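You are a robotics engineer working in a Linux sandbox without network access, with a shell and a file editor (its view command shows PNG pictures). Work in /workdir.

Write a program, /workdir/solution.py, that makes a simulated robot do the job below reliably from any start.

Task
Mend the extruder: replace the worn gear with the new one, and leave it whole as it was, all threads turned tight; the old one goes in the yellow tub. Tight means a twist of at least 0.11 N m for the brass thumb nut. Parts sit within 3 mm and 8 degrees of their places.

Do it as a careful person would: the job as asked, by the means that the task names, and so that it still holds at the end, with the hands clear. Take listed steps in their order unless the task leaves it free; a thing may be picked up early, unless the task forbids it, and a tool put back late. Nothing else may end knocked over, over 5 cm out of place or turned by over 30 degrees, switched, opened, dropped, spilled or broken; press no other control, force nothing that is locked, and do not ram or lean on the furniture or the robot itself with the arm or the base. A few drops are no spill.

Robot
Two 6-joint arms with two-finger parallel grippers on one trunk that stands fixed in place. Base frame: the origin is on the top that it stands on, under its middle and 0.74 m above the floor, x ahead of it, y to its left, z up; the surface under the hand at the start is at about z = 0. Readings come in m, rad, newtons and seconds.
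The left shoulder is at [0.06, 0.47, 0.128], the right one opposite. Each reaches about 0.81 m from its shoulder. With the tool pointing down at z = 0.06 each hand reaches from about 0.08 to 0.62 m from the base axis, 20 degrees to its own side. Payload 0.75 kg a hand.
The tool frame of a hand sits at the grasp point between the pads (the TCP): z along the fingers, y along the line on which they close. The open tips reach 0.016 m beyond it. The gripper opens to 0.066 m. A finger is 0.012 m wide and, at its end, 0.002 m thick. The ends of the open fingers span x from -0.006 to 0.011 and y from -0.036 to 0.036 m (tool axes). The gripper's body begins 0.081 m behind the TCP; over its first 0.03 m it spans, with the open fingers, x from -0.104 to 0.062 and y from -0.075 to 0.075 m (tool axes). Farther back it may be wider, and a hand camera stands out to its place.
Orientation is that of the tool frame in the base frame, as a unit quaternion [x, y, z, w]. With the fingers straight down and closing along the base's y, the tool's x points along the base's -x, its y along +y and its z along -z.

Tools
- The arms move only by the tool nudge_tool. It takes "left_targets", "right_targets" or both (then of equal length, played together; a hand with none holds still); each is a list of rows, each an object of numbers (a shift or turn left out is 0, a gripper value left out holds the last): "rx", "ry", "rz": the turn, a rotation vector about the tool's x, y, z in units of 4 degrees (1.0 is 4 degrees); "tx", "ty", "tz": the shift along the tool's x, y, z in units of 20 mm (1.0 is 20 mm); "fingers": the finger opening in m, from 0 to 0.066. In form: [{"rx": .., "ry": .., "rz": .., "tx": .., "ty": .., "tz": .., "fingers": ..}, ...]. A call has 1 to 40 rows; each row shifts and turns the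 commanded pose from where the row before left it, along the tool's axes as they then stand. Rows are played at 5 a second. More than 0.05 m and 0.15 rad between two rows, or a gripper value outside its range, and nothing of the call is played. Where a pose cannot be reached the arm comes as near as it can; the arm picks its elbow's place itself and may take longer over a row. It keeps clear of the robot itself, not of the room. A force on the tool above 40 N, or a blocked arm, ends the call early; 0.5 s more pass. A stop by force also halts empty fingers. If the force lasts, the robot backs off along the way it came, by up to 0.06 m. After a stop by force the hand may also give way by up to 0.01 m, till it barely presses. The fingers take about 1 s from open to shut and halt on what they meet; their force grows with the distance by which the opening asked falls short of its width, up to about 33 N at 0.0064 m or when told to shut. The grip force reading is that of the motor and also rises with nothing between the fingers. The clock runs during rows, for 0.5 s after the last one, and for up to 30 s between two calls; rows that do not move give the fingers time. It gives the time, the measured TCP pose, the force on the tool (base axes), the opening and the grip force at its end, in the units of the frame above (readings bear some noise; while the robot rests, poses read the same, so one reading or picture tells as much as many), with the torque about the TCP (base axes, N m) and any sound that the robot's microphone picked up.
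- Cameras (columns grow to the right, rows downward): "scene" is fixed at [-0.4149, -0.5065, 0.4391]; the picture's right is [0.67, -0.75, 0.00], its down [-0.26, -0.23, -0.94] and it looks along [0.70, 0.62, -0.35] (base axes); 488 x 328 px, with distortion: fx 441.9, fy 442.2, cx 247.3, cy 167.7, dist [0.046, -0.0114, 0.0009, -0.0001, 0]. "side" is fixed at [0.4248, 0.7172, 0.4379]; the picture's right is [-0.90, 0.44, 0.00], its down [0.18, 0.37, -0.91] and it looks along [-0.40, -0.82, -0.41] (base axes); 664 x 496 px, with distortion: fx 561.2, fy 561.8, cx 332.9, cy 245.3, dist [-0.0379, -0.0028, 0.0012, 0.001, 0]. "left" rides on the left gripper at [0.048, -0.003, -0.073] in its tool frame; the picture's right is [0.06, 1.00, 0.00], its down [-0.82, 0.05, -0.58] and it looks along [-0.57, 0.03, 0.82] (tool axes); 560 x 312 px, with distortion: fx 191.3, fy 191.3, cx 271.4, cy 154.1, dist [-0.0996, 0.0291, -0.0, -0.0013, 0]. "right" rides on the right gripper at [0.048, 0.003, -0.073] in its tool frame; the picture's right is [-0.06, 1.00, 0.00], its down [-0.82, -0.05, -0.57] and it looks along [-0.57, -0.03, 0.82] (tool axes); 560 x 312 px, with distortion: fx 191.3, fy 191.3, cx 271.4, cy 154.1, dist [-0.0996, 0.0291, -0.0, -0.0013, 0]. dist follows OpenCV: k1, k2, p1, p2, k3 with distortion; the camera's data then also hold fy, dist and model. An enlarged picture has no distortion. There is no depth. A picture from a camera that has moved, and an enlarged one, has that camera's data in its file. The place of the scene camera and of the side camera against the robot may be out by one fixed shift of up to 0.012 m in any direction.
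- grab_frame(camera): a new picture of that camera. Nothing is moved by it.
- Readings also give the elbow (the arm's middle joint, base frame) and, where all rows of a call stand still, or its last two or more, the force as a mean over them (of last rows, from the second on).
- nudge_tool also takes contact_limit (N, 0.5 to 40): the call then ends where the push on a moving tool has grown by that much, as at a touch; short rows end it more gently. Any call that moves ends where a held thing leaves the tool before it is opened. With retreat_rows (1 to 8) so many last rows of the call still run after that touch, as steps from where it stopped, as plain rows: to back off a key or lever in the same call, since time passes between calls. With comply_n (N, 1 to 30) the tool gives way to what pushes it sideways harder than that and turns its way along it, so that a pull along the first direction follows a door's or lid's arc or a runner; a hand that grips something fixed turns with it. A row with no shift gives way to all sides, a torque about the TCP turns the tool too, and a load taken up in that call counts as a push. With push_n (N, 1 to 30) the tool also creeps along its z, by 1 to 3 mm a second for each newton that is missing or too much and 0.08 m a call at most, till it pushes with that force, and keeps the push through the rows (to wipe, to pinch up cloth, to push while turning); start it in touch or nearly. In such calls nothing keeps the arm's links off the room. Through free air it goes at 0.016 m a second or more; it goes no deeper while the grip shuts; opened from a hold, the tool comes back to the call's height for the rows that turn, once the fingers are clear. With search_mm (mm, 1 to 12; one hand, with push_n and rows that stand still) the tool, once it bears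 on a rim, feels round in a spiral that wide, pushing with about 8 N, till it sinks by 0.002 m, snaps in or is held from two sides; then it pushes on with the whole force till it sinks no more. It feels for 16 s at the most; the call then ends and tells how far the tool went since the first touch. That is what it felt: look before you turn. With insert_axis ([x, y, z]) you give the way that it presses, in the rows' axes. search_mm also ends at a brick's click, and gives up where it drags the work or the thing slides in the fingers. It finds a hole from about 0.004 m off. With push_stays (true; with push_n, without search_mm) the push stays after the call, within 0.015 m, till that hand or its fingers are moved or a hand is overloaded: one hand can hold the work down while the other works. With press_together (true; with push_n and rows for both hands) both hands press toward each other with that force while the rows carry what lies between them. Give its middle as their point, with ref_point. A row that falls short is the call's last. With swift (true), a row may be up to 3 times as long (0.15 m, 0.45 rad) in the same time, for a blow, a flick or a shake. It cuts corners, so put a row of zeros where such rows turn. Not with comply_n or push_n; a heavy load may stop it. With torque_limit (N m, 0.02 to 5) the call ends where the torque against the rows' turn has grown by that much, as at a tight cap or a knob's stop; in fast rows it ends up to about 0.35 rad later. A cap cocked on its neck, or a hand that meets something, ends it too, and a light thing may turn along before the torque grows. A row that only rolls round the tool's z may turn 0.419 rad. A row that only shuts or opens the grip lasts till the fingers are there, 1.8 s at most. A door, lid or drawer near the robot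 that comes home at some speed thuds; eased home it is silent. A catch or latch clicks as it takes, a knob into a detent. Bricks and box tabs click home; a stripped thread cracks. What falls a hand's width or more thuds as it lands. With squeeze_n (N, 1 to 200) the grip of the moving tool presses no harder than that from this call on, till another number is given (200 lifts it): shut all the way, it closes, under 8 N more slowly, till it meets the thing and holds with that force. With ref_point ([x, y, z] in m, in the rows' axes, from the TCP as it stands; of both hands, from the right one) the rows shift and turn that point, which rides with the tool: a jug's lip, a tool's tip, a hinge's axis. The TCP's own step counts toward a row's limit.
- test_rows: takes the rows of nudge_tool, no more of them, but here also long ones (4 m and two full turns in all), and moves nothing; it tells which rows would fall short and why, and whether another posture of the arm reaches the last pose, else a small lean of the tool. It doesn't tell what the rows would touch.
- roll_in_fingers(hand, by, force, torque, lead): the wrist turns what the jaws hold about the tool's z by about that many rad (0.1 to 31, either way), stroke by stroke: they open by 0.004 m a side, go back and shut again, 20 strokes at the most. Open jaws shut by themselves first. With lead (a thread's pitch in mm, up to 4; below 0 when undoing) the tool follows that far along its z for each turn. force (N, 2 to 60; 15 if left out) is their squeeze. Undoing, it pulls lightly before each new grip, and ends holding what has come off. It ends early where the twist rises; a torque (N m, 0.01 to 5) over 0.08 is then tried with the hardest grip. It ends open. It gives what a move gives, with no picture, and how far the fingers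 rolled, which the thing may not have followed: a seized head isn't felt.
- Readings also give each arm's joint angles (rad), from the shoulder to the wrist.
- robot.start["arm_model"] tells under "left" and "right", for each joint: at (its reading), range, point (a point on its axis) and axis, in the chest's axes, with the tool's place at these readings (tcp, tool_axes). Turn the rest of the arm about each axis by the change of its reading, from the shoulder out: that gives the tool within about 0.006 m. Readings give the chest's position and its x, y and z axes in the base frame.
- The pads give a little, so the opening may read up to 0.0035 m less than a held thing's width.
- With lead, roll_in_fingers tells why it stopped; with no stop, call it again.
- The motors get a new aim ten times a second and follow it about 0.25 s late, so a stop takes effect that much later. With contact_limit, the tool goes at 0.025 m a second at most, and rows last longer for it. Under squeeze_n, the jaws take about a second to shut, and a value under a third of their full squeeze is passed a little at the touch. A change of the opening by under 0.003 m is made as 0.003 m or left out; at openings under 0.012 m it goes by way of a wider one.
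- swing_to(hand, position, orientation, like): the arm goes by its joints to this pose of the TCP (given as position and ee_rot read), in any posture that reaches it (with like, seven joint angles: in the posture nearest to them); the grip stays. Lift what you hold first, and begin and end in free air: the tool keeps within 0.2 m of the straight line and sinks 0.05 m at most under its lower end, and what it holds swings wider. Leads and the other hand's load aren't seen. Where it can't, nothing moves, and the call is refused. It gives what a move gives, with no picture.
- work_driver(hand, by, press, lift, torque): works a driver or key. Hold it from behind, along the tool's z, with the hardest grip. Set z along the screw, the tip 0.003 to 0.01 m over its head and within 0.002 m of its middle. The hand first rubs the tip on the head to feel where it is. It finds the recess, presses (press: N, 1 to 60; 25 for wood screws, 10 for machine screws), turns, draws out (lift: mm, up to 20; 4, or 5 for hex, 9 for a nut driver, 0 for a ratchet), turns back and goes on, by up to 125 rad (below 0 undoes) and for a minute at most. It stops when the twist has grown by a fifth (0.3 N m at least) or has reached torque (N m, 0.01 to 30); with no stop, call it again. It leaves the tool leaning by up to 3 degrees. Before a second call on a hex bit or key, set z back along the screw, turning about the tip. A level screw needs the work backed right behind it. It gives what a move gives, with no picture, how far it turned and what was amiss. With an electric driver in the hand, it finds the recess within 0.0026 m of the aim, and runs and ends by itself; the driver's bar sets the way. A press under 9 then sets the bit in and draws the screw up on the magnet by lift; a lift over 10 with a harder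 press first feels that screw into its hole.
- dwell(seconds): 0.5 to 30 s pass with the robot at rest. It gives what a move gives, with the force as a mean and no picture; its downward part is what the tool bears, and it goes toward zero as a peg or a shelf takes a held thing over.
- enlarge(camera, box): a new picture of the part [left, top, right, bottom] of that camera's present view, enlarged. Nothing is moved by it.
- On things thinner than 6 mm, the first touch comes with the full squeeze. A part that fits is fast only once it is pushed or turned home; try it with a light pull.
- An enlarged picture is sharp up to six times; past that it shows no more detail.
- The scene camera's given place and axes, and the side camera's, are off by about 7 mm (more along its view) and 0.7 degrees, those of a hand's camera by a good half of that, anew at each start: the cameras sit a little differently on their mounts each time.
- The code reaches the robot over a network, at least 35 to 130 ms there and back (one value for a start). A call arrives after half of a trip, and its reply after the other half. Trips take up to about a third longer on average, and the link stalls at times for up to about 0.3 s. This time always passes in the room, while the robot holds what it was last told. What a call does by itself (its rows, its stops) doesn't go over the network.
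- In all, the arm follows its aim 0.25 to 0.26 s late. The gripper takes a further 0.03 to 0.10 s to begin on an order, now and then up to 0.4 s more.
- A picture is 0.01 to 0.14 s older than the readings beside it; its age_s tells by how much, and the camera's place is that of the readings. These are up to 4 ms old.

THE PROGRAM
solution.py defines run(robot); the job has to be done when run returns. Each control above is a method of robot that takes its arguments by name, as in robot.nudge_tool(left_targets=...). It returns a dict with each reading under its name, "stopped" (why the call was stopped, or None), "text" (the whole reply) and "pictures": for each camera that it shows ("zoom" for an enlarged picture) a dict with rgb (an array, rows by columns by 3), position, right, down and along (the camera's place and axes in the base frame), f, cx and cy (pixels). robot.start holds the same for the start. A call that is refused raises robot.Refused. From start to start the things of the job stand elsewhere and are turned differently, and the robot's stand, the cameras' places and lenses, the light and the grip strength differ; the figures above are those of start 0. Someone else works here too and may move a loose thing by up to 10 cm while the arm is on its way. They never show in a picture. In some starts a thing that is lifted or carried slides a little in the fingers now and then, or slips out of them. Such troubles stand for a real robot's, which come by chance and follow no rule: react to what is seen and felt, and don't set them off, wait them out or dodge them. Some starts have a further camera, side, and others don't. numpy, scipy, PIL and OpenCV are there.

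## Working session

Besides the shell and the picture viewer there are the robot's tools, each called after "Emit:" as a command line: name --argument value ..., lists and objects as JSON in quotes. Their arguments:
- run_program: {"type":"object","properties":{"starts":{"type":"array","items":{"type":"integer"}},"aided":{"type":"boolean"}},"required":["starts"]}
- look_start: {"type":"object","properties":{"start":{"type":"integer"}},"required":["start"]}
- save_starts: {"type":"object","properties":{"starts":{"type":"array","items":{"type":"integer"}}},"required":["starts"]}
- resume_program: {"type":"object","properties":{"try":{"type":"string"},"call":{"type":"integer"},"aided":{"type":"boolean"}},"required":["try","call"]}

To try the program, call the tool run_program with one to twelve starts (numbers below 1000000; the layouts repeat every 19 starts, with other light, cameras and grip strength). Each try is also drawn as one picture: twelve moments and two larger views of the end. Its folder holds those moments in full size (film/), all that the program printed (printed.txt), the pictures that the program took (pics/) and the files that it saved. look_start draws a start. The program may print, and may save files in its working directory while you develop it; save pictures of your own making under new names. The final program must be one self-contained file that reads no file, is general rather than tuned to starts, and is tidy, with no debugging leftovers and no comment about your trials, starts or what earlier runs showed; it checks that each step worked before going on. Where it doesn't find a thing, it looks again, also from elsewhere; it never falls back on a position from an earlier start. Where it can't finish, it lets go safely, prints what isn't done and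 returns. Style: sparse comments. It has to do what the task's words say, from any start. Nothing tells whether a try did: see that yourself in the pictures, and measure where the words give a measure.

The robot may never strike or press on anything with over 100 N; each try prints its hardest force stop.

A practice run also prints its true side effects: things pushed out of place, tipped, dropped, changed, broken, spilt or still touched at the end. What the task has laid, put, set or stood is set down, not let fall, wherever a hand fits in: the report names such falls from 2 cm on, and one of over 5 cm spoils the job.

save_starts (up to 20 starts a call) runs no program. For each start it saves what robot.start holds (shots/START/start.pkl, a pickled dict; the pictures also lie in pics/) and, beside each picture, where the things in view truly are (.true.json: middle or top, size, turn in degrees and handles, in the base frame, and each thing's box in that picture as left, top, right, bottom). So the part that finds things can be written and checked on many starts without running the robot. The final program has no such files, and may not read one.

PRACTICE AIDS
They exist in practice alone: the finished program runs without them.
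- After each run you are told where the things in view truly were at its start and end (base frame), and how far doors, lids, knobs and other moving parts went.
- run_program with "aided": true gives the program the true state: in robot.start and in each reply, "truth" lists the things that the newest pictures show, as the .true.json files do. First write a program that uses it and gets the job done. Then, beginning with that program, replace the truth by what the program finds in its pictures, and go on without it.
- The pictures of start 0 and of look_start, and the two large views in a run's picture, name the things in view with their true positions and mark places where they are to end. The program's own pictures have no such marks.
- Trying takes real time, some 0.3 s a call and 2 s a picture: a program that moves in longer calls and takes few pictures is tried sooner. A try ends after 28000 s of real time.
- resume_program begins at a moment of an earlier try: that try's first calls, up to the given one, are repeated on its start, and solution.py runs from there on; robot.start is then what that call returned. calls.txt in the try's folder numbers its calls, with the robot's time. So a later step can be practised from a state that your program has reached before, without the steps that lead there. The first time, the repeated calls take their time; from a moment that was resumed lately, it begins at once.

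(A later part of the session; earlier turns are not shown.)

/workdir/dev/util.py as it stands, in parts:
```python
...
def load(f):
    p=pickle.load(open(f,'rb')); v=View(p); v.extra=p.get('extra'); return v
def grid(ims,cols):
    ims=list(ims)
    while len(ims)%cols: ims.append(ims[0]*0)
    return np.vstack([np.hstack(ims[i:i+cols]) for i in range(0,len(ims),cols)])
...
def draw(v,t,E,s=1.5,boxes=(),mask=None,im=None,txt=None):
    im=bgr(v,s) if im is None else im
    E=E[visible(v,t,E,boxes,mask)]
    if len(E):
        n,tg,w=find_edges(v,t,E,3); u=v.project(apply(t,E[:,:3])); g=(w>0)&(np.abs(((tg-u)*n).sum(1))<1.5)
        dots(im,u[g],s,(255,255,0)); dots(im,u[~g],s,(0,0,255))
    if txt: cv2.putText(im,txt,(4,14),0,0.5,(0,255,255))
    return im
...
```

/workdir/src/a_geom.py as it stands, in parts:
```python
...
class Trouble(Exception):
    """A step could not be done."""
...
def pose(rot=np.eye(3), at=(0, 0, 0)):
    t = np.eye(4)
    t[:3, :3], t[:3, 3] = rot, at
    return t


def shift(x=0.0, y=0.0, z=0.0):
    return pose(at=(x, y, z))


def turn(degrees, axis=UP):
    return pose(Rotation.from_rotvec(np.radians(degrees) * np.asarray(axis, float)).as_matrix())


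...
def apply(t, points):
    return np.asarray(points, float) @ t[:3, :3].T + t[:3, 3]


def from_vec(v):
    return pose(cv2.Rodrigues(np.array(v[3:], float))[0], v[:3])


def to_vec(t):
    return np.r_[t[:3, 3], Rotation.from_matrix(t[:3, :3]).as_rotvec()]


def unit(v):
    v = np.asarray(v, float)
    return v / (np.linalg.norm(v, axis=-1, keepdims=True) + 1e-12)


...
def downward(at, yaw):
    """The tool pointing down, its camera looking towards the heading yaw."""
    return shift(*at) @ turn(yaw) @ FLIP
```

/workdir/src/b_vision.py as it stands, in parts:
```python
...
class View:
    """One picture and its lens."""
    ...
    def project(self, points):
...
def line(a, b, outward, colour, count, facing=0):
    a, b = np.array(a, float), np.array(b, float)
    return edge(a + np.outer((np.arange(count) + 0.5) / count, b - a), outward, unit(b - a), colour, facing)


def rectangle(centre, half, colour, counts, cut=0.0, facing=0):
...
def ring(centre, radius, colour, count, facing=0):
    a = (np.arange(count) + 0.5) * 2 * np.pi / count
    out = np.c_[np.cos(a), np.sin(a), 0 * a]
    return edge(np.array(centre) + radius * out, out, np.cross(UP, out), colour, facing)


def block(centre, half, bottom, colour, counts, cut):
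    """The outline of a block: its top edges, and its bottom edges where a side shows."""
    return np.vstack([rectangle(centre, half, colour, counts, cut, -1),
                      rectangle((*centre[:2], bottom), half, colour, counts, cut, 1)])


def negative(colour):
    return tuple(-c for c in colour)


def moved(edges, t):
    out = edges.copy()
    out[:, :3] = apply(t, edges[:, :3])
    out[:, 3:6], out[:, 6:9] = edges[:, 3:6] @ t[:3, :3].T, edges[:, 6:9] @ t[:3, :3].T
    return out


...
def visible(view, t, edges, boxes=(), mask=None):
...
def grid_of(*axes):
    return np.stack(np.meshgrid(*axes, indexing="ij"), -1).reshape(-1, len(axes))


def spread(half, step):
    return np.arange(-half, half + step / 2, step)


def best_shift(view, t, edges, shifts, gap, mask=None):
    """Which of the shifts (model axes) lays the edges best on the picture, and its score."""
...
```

```bash
cd /workdir; cat > dev/f4.py <<'E'
exec(open('dev/util.py').read())
from scipy.optimize import least_squares
def tool(e): return pose(Rotation.from_quat(e['q']).as_matrix(),1000*np.array(e['p']))
pics,Ts,par=pickle.load(open('dev/t4.pkl','rb'))
F,F0,_=pickle.load(open('dev/f3.pkl','rb'))
print(len(pics))
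for name,idx,k in (('4r',range(0,9),0),('7r',range(9,17),2),('7l',range(17,25),3)):
    Tt=[tool(pics[i]['extra']) for i in idx]; C=[Ts[i] for i in idx]
    X0=inv(F[k])
    print(name); print(np.array([pics[i]['extra']['j'] for i in idx]).T[[0,1,3,4,5,6]]*1000)
    for a,c in zip(Tt,C):
        S=a@X0@c; print(S[:3,3], np.degrees(Rotation.from_matrix(S[:3,:3]).as_euler('ZYX')), 'tcp in stand',inv(F[k]).dot(c)[:3,3]*0+ (inv(c)@F[k])[:3,3], (inv(c)@F[k])[:2,2]*57.3)
    def res(x):
        X=from_vec([x[0],x[1],0,x[2],x[3],0])@X0; Y=Tt[0]@X0@C[0]@from_vec(x[4:10]); r=[]
        for a,c in zip(Tt,C):
            e=to_vec(inv(Y@shift(0,0,100))@a@X@c@shift(0,0,100)); r.append(np.r_[e[:3]/0.3,e[3:]/0.004])
        return np.concatenate(r)
    s=least_squares(res,np.zeros(10),x_scale=[1,1,.01,.01,1,1,1,.01,.01,.01]); print('finger frame origin in roll frame',s.x[:2],np.degrees(s.x[2:4]),'res',np.sqrt((s.fun.reshape(-1,6)**2).mean(0)))
E
python3 dev/f4.py
```

```text
25
4r
[[1225. 1225. 1225. 1225. 1225. 1225. 1225. 1225. 1225.]
 [ 358.  365.  365.  365.  365.  365.  365.  365.  365.]
 [1353. 1353. 1356. 1360. 1360. 1361. 1361. 1361. 1361.]
 [   2.    0.    2.    0.    2.    3.    2.    3.    2.]
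 [1442. 1442. 1436. 1435. 1440. 1433. 1435. 1442. 1440.]
 [1442.  661. -127. -911. -145. 1426. 2211. 2998. 3054.]]
[223.85 -49.68  -4.49] [-102.14   -1.85    2.39] tcp in stand [ -1.44  -5.23 151.26] [-1.26 -2.45]
[223.81 -48.81  -4.42] [-102.09   -1.65    2.38] tcp in stand [ -1.51  -5.09 148.56] [-0.77 -2.56]
[223.98 -47.14  -4.62] [-102.19   -0.87    2.32] tcp in stand [ -2.06  -5.07 147.79] [-0.03 -2.56]
[222.62 -48.13  -4.42] [-102.06   -1.5     2.02] tcp in stand [ -1.06  -4.58 146.55] [-0.48 -2.21]
[223.99 -47.02  -4.6 ] [-101.96   -0.86    2.34] tcp in stand [ -0.66  -5.26 146.57] [ 0.39 -2.61]
[223.71 -49.91  -4.27] [-101.92   -1.98    2.4 ] tcp in stand [ -1.52  -5.61 145.67] [-1.03 -2.64]
[222.93 -49.29  -4.28] [-101.95   -1.94    2.12] tcp in stand [ -0.65  -5.43 145.59] [-0.84 -2.44]
[222.41 -49.94  -4.69] [-101.95   -2.08    1.97] tcp in stand [  0.31  -5.47 145.75] [-0.58 -2.29]
[222.16 -49.6   -4.65] [-102.02   -2.02    1.86] tcp in stand [ -0.1   -5.33 145.8 ] [-0.69 -2.24]
finger frame origin in roll frame [0.08 0.  ] [-0.21  0.4 ] res [0.58 0.33 0.43 0.35 0.93 0.38]
7r
[[ 1278.  1278.  1278.  1278.  1278.  1278.  1278.  1278.]
 [  539.   539.   539.   539.   539.   539.   539.   539.]
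 [ 1087.  1089.  1089.  1089.  1089.  1087.  1087.  1089.]
 [   -2.     2.     0.    -2.    -3.     2.     0.     3.]
 [ 1541.  1541.  1545.  1538.  1543.  1545.  1543.  1541.]
 [ 1108.   325.  -464. -1244.  -475.  1094.  1878.  2662.]]
[204.04   3.26  -3.13] [-82.15  -0.64  -1.58] tcp in stand [ -3.    -2.37 140.96] [0.83 1.15]
[203.55   4.5   -3.23] [-82.17  -0.3   -1.49] tcp in stand [ -2.95  -3.21 140.61] [1.06 0.76]
[203.07   4.93  -2.92] [-82.3   -0.22  -1.53] tcp in stand [ -1.71  -2.83 140.7 ] [1.36 0.8 ]
[202.17   5.1   -3.08] [-82.23  -0.14  -1.79] tcp in stand [ -2.72  -1.63 140.81] [1.26 1.25]
[203.2    4.72  -3.16] [-82.08  -0.21  -1.56] tcp in stand [ -1.54  -2.04 140.86] [1.39 1.  ]
[203.59   4.24  -3.05] [-82.01  -0.47  -1.61] tcp in stand [ -2.11  -3.11 141.74] [0.99 0.85]
[202.8    2.65  -2.88] [-82.03  -0.7   -1.88] tcp in stand [ -3.02  -2.25 141.43] [0.75 1.19]
[202.28   2.82  -3.1 ] [-82.04  -0.64  -2.04] tcp in stand [ -3.12  -2.63 141.34] [0.78 1.16]
finger frame origin in roll frame [0.48 0.05] [-0.22  0.2 ] res [0.77 0.46 0.35 0.16 0.28 0.42]
7l
[[1271. 1271. 1269. 1269. 1267. 1267. 1267. 1267.]
 [ 463.  463.  464.  464.  464.  464.  464.  464.]
 [1197. 1201. 1201. 1204. 1204. 1203. 1203. 1203.]
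 [   0.    0.    0.    0.    2.    3.    0.    2.]
 [1503. 1496. 1496. 1492. 1499. 1496. 1501. 1496.]
 [1442.  660. -127. -908. -145. 1426. 2215. 2995.]]
[199.76  15.     1.03] [-75.44   0.59  -3.18] tcp in stand [  4.49  -6.5  142.08] [-0.58  3.15]
[199.35  14.09   1.34] [-75.35   0.47  -3.43] tcp in stand [  4.89  -6.25 140.98] [-0.52  3.37]
[198.88  13.51   1.14] [-75.33   0.17  -3.47] tcp in stand [  4.79  -5.22 140.72] [-0.81  3.47]
[198.31  13.38   1.22] [-75.38   0.2   -3.77] tcp in stand [  4.3   -4.96 139.37] [-0.83  3.65]
[199.02  13.38   1.3 ] [-75.66   0.17  -3.51] tcp in stand [  3.13  -5.14 139.36] [-1.26  3.35]
[199.73  14.78   1.13] [-75.56   0.56  -3.15] tcp in stand [  4.3   -5.25 139.74] [-0.63  3.01]
[199.02  15.38   1.26] [-75.5    0.79  -3.52] tcp in stand [  3.37  -4.83 139.87] [-0.72  3.42]
[198.15  15.38   1.3 ] [-75.61   0.91  -3.67] tcp in stand [  4.64  -4.67 139.78] [-0.36  3.47]
finger frame origin in roll frame [0.23 0.04] [0.11 0.33] res [0.31 0.35 0.32 0.34 0.22 0.5 ]
```

```bash
cd /workdir; cat > src/c_models.py <<'E'


# ---------------------------------------------------------------- shapes

def finger_edges(width):
    edges = []
    for s in (1, -1):
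        y = s * width / 2
        edges += [line((7.25, y, 16.1), (-0.75, y - 0.14 * s, 15.9), (0, -s, 0), DARK, 6),
                  line((8.7, y + 2.94 * s, 13.55), (14.35, y + 15.2 * s, -14.45), (1, 0, 1), DARK, 14),
                  line((-2.43, y + 0.1 * s, 13.55), (-18.4, y + 4.62 * s, -30.45), (0, -s, 0), DARK, 14)]
    return np.vstack(edges)


FINGER_PIECES = [
    [(8.6, -0.4, 16.5), (8.6, 2.4, 16.5), (-2, -0.6, 16.5), (20, 27, -40), (-31, 7.6, -66), (20, 30, -66)],
    [(22, 4, -28), (22, 70, -28), (34, 3, -42), (34, 70, -42), (20, 4, -66), (20, 70, -66)]]


def hull_mask(view, point_sets):
    mask = np.zeros(view.rgb.shape[:2], np.uint8)
    for points in point_sets:
        cv2.fillConvexPoly(mask, cv2.convexHull(view.project(points).round().astype(np.int32)), 1)
    return cv2.dilate(mask, np.ones((7, 7), np.uint8))


def finger_outline(width):
    return [(np.array(piece) + (0, width / 2, 0)) * (1, s, 1) for piece in FINGER_PIECES for s in (1, -1)]
E
cat > dev/f5.py <<'E'
exec(open('dev/f1.py').read().split("if __name__")[0])
Ts,T0,par=pickle.load(open('dev/f3.pkl','rb'))
ims=[]
for g,T in zip(groups,Ts):
    T=T@shift(-0.25,0,0.45)
    for v,w,_ in (g[0],g[4],g[8]):
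        im=draw(v,T,finger_edges(w),1); m=hull_mask(v,[apply(T,p) for p in finger_outline(w)])
        cv2.drawContours(im,cv2.findContours(m,cv2.RETR_LIST,cv2.CHAIN_APPROX_NONE)[0],-1,(0,255,0)); ims.append(im)
cv2.imwrite('pics/m.png',cv2.resize(grid(ims,3),None,fx=.8,fy=.8,interpolation=cv2.INTER_AREA))
st=pickle.load(open('shots/0/start.pkl','rb')); print({k:v for k,v in st.items() if k not in('pictures','text')})
E
python3 dev/f5.py | tail -1 | cut -c1-3500
```

```text
{'stopped': None, 'time': 0.0, 'left_position': [0.3183, 0.1531, 0.2387], 'left_ee_rot': [0.003, 1.0, 0.009, -0.007], 'left_force': [-0.4, -0.3, 0.1], 'left_wrist_torque': [0.04, 0.02, 0.04], 'left_width': 0.0659, 'left_gripper_force': 0.0, 'left_joint angles': [0.887, 0.188, 0.0, 1.293, 0.0, 1.682, 0.88], 'left_elbow': [0.1319, 0.381, 0.412], 'right_position': [0.3342, -0.1086, 0.2387], 'right_ee_rot': [-0.005, 1.0, -0.009, -0.006], 'right_force': [0.9, 1.3, 0.6], 'right_wrist_torque': [0.02, 0.02, -0.01], 'right_width': 0.0659, 'right_gripper_force': 0.1, 'right_joint angles': [0.922, 0.365, 0.0, 1.035, 0.0, 1.765, 0.911], 'right_elbow': [0.1579, -0.3409, 0.387], 'chest position': [-0.0, 0.0001, 0.1279], 'chest axes': [[1.0, 0.0004, 0.0], [-0.0004, 1.0, 0.0], [0.0, 0.0, 1.0]], 'arm_model': {'left': {'at': [0.88715, 0.1885, 0.0, 1.29294, 0.0, 1.68285, 0.88017], 'range': [[-3.05433, 3.05433], [-1.81514, 1.22173], [0.0, 0.0], [0.03491, 3.10669], [-3.05433, 3.05433], [-1.8326, 2.19911], [-3.05433, 3.05433]], 'point': [[0.06, 0.47, -0.048], [0.06, 0.47, 0.0], [0.06, 0.47, 0.0], [0.1325, 0.3811, 0.2836], [0.2583, 0.2267, 0.3014], [0.3212, 0.1494, 0.3103], [0.3197, 0.1513, 0.2056]], 'axis': [[0.0, 0.0, -1.0], [0.7752, 0.6317, 0.0], [0.0, 0.0, 0.0], [0.7752, 0.6317, 0.0], [-0.6291, 0.7722, -0.0892], [0.7752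, 0.6317, 0.0], [0.0144, -0.0177, 0.9997]], 'slides': [False, False, False, False, False, False, False], 'tcp': [0.3184, 0.153, 0.1106], 'tool_axes': [[-0.9999, 0.0059, 0.0137], [0.0062, 0.9998, 0.0176], [-0.0136, 0.0177, -0.9998]]}, 'right': {'at': [0.92136, 0.3639, 0.0, 1.03498, 0.00052, 1.7647, 0.91106], 'range': [[-3.05433, 3.05433], [-1.81514, 1.22173], [0.0, 0.0], [0.03491, 3.10669], [-3.05433, 3.05433], [-1.8326, 2.19911], [-3.05433, 3.05433]], 'point': [[0.06, -0.47, -0.048], [0.06, -0.47, 0.0], [0.06, -0.47, 0.0], [0.1582, -0.3406, 0.2592], [0.2774, -0.1837, 0.2934], [0.3369, -0.1052, 0.3105], [0.3355, -0.107, 0.2058]], 'axis': [[0.0, 0.0, 1.0], [-0.7965, 0.6047, 0.0], [0.0, 0.0, 0.0], [-0.7965, 0.6047, 0.0], [0.5958, 0.7847, 0.1711], [-0.7965, 0.6046, 0.0005], [-0.0136, -0.0172, -0.9998]], 'slides': [False, False, False, False, False, False, False], 'tcp': [0.3343, -0.1086, 0.1108], 'tool_axes': [[-0.9999, -0.0096, 0.013], [-0.0098, 0.9998, -0.0171], [-0.0129, -0.0172, -0.9998]]}}}
```

View /workdir/pics/m.png

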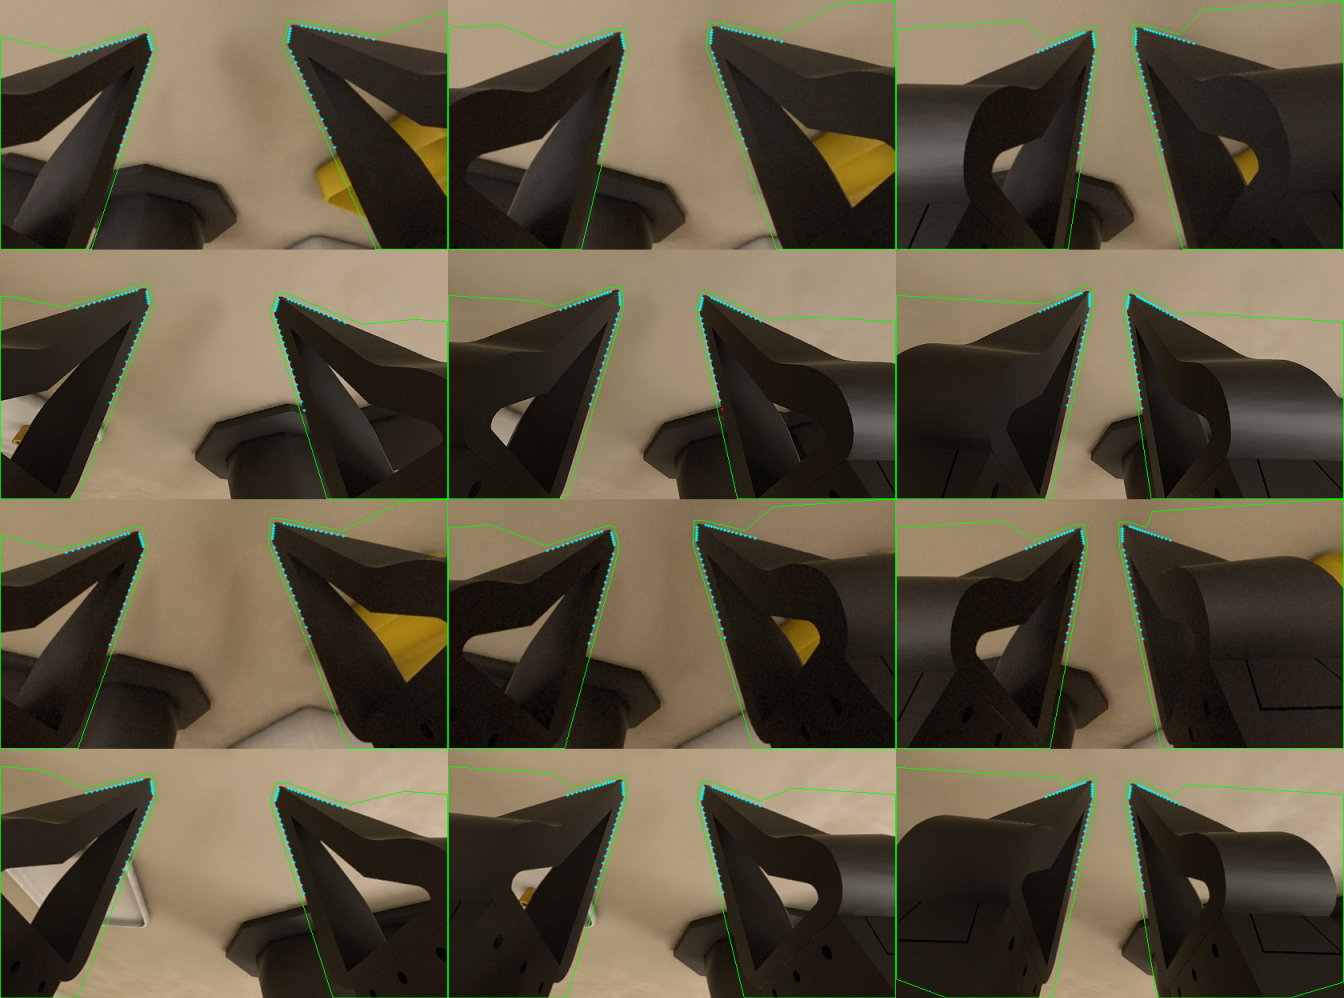

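```bash
cd /workdir; python3 - <<'E'
s=open('src/c_models.py').read()
s=s.replace("[(22, 4, -28), (22, 70, -28), (34, 3, -42), (34, 70, -42), (20, 4, -66), (20, 70, -66)]]","[(20, 4, -30), (20, 70, -30), (30, 3, -43), (30, 70, -43), (20, 4, -66), (20, 70, -66)]]")
s+='''

def joined(*edges):
    return np.vstack(edges)


STUDS = [(15.5, 15.5), (-15.5, -15.5)]
HOLES = STUDS + [(15.5, -15.5), (-15.5, 15.5)]

STAND_EDGES = joined(block((0, 0, 10), (65.2, 50.2), 0, BLUE, (30, 24), 4),
                     *[block((x, 0, 29), (4.5, 14), 10, RED, (4, 12), 1.5) for x in (26.5, -26.5)])
GUARD_EDGES = joined(block((0, 0, 6), (20.87, 20.87), 0.3, GREEN, (16, 16), 4),
                     *[rectangle((0, 5 * i, 6), ((16.8, 15.8, 10.8, 8.8)[abs(i)], 1.43), negative(GREEN), (6, 1), 1)
                       for i in range(-3, 4)])
NUT_EDGES = ring((0, 0, 12.4), 9.71, BRASS, 40, -1)
'''
open('src/c_models.py','w').write(s)
E
cat > src/d_arm.py <<'E'


# ---------------------------------------------------------------- arms

JOINTS = [0, 1, 3, 4, 5, 6]
OPEN = 66.0


class Chain:
    """An arm's kinematics."""

    def __init__(self, start, side):
        model = start["arm_model"][side]
        chest = pose(np.array(start["chest axes"]).T, 1000 * np.array(start["chest position"]))
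        self.zero = np.array(model["at"])[JOINTS]
        self.limits = np.array(model["range"])[JOINTS] + (0.08, -0.08)
        self.points = apply(chest, 1000 * np.array(model["point"])[JOINTS])
        self.axes = unit(np.array(model["axis"])[JOINTS] @ chest[:3, :3].T)
        self.tool = chest @ pose(np.array(model["tool_axes"]).T, 1000 * np.array(model["tcp"]))
        self.tool[:3, :3] = Rotation.from_matrix(self.tool[:3, :3]).as_matrix()

    def forward(self, q):
        """The tool's pose and Jacobian."""
        t, axes, points = np.eye(4), [], []
        for point, axis, angle in zip(self.points, self.axes, q - self.zero):
            axes.append(t[:3, :3] @ axis)
            points.append(apply(t, point))
            rot = cv2.Rodrigues(axis * angle)[0]
            t = t @ pose(rot, point - rot @ point)
        t = t @ self.tool
        return t, np.vstack([np.cross(axes, t[:3, 3] - np.array(points)).T, np.transpose(axes)])

    def solve(self, target, q):
        """The joint angles near q that give the pose, or None."""
        for _ in range(30):
            t, jacobian = self.forward(q)
            miss = np.r_[target[:3, 3] - t[:3, 3], cv2.Rodrigues(target[:3, :3] @ t[:3, :3].T)[0].ravel()]
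            step = np.linalg.lstsq(jacobian, miss, rcond=None)[0]
            q = q + step * min(1, 0.4 / (np.abs(step).max() + 1e-12))
            if np.abs(step).max() < 1e-4:
                return q
        return None


class Arm:
    """One arm. Poses are true ones as far as known; `bias` is what the joint readings lack."""

    def __init__(self, robot, side):
        self.robot, self.side = robot, side
        self.chain = Chain(robot.start, side)
        self.bias = np.zeros(6)
        self.sag = np.array([0, -18, -11, 0, 1.5, 0]) / 1000
        self.friction = np.array([5.5, 12, 10.5, 3.5, 2.5, 6]) / 1000
        self.read(robot.start)
        self.aim = None
        self.eye = inv(self.tool) @ View(robot.start["pictures"][side]).pose

    def read(self, reply):
        self.reply = reply
        value = lambda name: np.array(reply[f"{self.side}_{name}"])
        read = pose(Rotation.from_quat(value("ee_rot")).as_matrix(), 1000 * value("position"))
        q = self.chain.solve(read, value("joint angles")[JOINTS])
        self.q = value("joint angles")[JOINTS] if q is None else q
        self.width, self.force = 1000 * float(value("width")), value("force")

    @property
    def tool(self):
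        return self.chain.forward(self.q + self.bias)[0]

    def joints_for(self, target, near=None):
        q = self.chain.solve(target, (self.q if near is None else near) + self.bias)
        if q is None or (q < self.chain.limits[:, 0]).any() or (q > self.chain.limits[:, 1]).any():
            raise Trouble(f"the {self.side} hand can't reach {target[:3, 3].round()}")
        return q - self.bias

    def swing_joints(self, q):
        self.aim = self.chain.forward(q + self.sag)[0]
        like = np.insert(q, 2, 0).tolist()
        self.read(self.robot.swing_to(hand=self.side, position=(self.aim[:3, 3] / 1000).tolist(), like=like,
                                      orientation=Rotation.from_matrix(self.aim[:3, :3]).as_quat().tolist()))

    def play(self, commands, fingers=None, **options):
        """Plays joint commands as rows; tells whether all of them were played."""
        for first in range(0, len(commands), 40):
            rows = []
            for q in commands[first:first + 40]:
                aim = self.chain.forward(q)[0]
                step = to_vec(inv(self.aim) @ aim) / np.r_[[20] * 3, [np.radians(4)] * 3]
                rows.append(dict(zip(("tx", "ty", "tz", "rx", "ry", "rz"), step.tolist())))
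                if fingers is not None:
                    rows[-1]["fingers"] = fingers / 1000
                self.aim = aim
            self.read(self.robot.nudge_tool(**{f"{self.side}_targets": rows}, **options))
            if self.reply["stopped"]:
                self.swing_joints(self.q)
                return False
        self.command = commands[-1]
        return True

    def learn(self, heading):
        """Updates how far the joints that have just moved trail their commands."""
        miss = np.clip(self.command - self.q - self.sag - heading * self.friction, -0.008, 0.008)
        self.sag = self.sag + 0.6 * miss * np.abs(heading) * (0.3, 1, 1, 0.3, 0.7, 0.3)
        self.friction = np.clip(self.friction + 0.6 * miss * heading * (0.7, 0.3, 0.3, 0.7, 0.5, 0.7), 0.001, 0.02)

    def move(self, *targets, step=25.0, free=True, **options):
        """Straight lines through the targets, with each joint's command led by its friction."""
        t, q, commands = self.tool, self.q, []
        for target in targets:
            twist = Rotation.from_matrix(target[:3, :3] @ t[:3, :3].T).as_rotvec()
            way = target[:3, 3] - t[:3, 3]
            count = int(max(np.linalg.norm(way) / step, np.linalg.norm(twist) / 0.1)) + 1
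            path = [q]
            for share in np.arange(1, count + 1) / count:
                between = pose(cv2.Rodrigues(share * twist)[0] @ t[:3, :3], t[:3, 3] + share * way)
                path.append(self.joints_for(between, path[-1]))
            for i in range(1, count + 1):
                trend = path[i] - path[max(i - 3, 0)] if step > 10 else path[-1] - path[0]
                heading = np.sign(trend) * (np.abs(trend) > 0.002)
                commands.append(path[i] + self.sag + heading * self.friction)
            t, q = target, path[-1]
        done = self.play(commands, **options)
        if done and free:
            self.learn(heading * (np.abs(trend) > 0.008))
        return done

    def settle(self, target, tolerance=0.5, tries=6):
        """Comes to the pose from above, again and again until it is met sideways."""
        goal = self.joints_for(target)
        heading = np.sign(goal - self.joints_for(shift(z=10) @ target, goal))
        heading[[0, 3, 5]] = 1
        back = heading * (2 * self.friction + (0.004, 0.011, 0.013, 0.008, 0.01, 0.008))
        for _ in range(tries):
            command = goal + self.sag + heading * self.friction
            self.play([command - back, command - back, command - back / 2, command])
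            self.learn(heading)
            miss = to_vec(inv(target) @ self.tool)
            if np.hypot(*miss[:2]) < tolerance and abs(miss[2]) < 3 * tolerance:
                break
        return miss

    def fingers(self, width, **options):
        self.read(self.robot.nudge_tool(**{f"{self.side}_targets": [{"fingers": width / 1000}]}, **options))

    def picture(self, box):
        view = View(self.robot.enlarge(camera=self.side, box=[int(b) for b in box])["pictures"]["zoom"])
        return view

    def calibrate(self):
        """Finds the camera's true place from the fingertips at two openings."""
        sets = []
        for width, box in ((26, (205, 85, 345, 163)), (OPEN, (165, 75, 385, 198))):
            self.fingers(width)
            sets.append((self.picture(box), finger_edges(self.width), None))
        guess = inv(self.eye)
        offset, _ = best_shift(sets[1][0], guess, sets[1][1], grid_of(*[spread(11, 1)] * 3), 1.0)
        fit = Fit(sets, guess @ shift(*offset), (8, 5, 3, 3), (9, 9, 9, 0.4, 0.4, 0.4))
        self.eye = inv(fit.pose)
        return fit
E
cat > dev/rec.py <<'E'


import pickle, time
np.set_printoptions(precision=2, suppress=True, linewidth=200)
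def keep(name, arm, view, **extra):
    cv2.imwrite(name + '.jpg', view.rgb[..., ::-1], [1, 95])
    v = View.__new__(View); v.__dict__.update(view.__dict__); d = dict(v.__dict__); d.pop('smooth')
    pickle.dump(dict(view=d, q=arm.q, tool=arm.tool, eye=arm.eye, width=arm.width, side=arm.side, bias=arm.bias, **extra), open(name + '.pkl', 'wb'))
def truth(reply, name, k=0):
    t = [t for t in reply['truth'] if t['name'] == name and 'centre' in t][k]
    return shift(*(1000 * np.array(t['centre']))) @ turn(t['yaw'])
E
cat > dev/x1.py <<'E'
def run(robot):
    S = truth(robot.start, 'extruder motor'); S[2, 3] = 0
    arms = [Arm(robot, s) for s in ('left', 'right')]
    for a, sg in zip(arms, (1, -1)):
        f = a.calibrate(); print(a.side, 'calib', f.share, to_vec(a.eye)[:3])
        a.swing_joints(a.joints_for(downward((200, 380 * sg, 250), -45 * sg)))
    E = joined(STAND_EDGES, moved(GUARD_EDGES, shift(z=92)), *[moved(NUT_EDGES, shift(x, y, 98)) for x, y in STUDS])
    I = np.eye(4); BOX = [(I, (-21, -21, 10), (21, 21, 97.5)), (I, (5, 5, 101), (26, 26, 110.2)), (I, (-26, -26, 101), (-5, -5, 110.2)), (I, (12, -37, 50), (26, 10, 58))]
    log = []
    for a, sg in zip(arms, (1, -1)):
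        n = 0
        for back, z, yaw, side in [(60,200,-90,0),(20,160,-90,0),(10,140,-90,0),(10,140,-45,0),(10,140,0,0),(10,140,-135,0),(10,140,-180,0),(90,180,-90,0),(140,150,-90,0),(170,100,-90,0),(170,60,-90,0),(170,60,-90,-60),(170,120,-60,0),(220,130,-90,0),(100,260,-90,0)]:
            T = shift(*S[:3, 3]) @ turn(yaw * sg) @ shift(-back, side * sg, z) @ FLIP
            try: a.joints_for(T)
            except Trouble: print('no reach', back, z, yaw); continue
            if z < 140 and n:
                P = a.tool.copy(); P[2, 3] = max(P[2, 3], 150); Q = T.copy(); Q[2, 3] = 150; a.move(P, Q, T)
            else: a.move(T)
            m0 = to_vec(inv(T) @ a.tool); t0 = a.reply['time']
            m = a.settle(T); t1 = a.reply['time']
            t = inv(a.tool @ a.eye) @ S
            u = apply(t, grid_of([-70, 70], [-55, 55], [0, 110])); u = u[:, :2] / u[:, 2:] * 191.3 + (271.4, 154.1)
            c = (u.min(0) + u.max(0)) / 2; h = min(max((u.max(0) - u.min(0)) / (560, 312)) * 0.55, 0.5) * np.array([560, 312]); c = np.clip(c, h, (560, 312) - h)
            v = a.picture(np.r_[c - h, c + h]); mask = hull_mask(v, [apply(inv(a.eye), p) for p in finger_outline(a.width)])
            sh, sc = best_shift(v, t, E[visible(v, t, E, BOX)], grid_of(spread(24, 1.5), spread(24, 1.5), spread(9, 4.5)), 1.5, mask)
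            f = Fit([(v, E, mask)], t @ shift(*sh), (10, 7, 5, 3, 3), (10, 10, 10, 3, 3, 3), BOX)
            keep(f'{a.side[0]}{n}', a, v, fit=f.pose, share=f.share, S=S); n += 1
            print(back, z, yaw, 'move', m0[:3], 'settle', m[:3], '%.1fs' % (t1 - t0), 'sh %.2f' % f.share, (inv(S) @ a.tool @ a.eye @ f.pose)[:3, 3])
        print(a.sag * 1000, a.friction * 1000)
        P = a.tool.copy(); P[2, 3] = 250; a.move(P)
        a.swing_joints(a.joints_for(downward((200, 380 * sg, 250), -45 * sg)))
    pickle.dump({k: v for k, v in robot.start.items() if k != 'pictures'}, open('start.pkl', 'wb'))
E
cat src/*.py dev/rec.py dev/x1.py > solution.py; python3 -c "exec(open('solution.py').read())"
```

```text
(no output)
```

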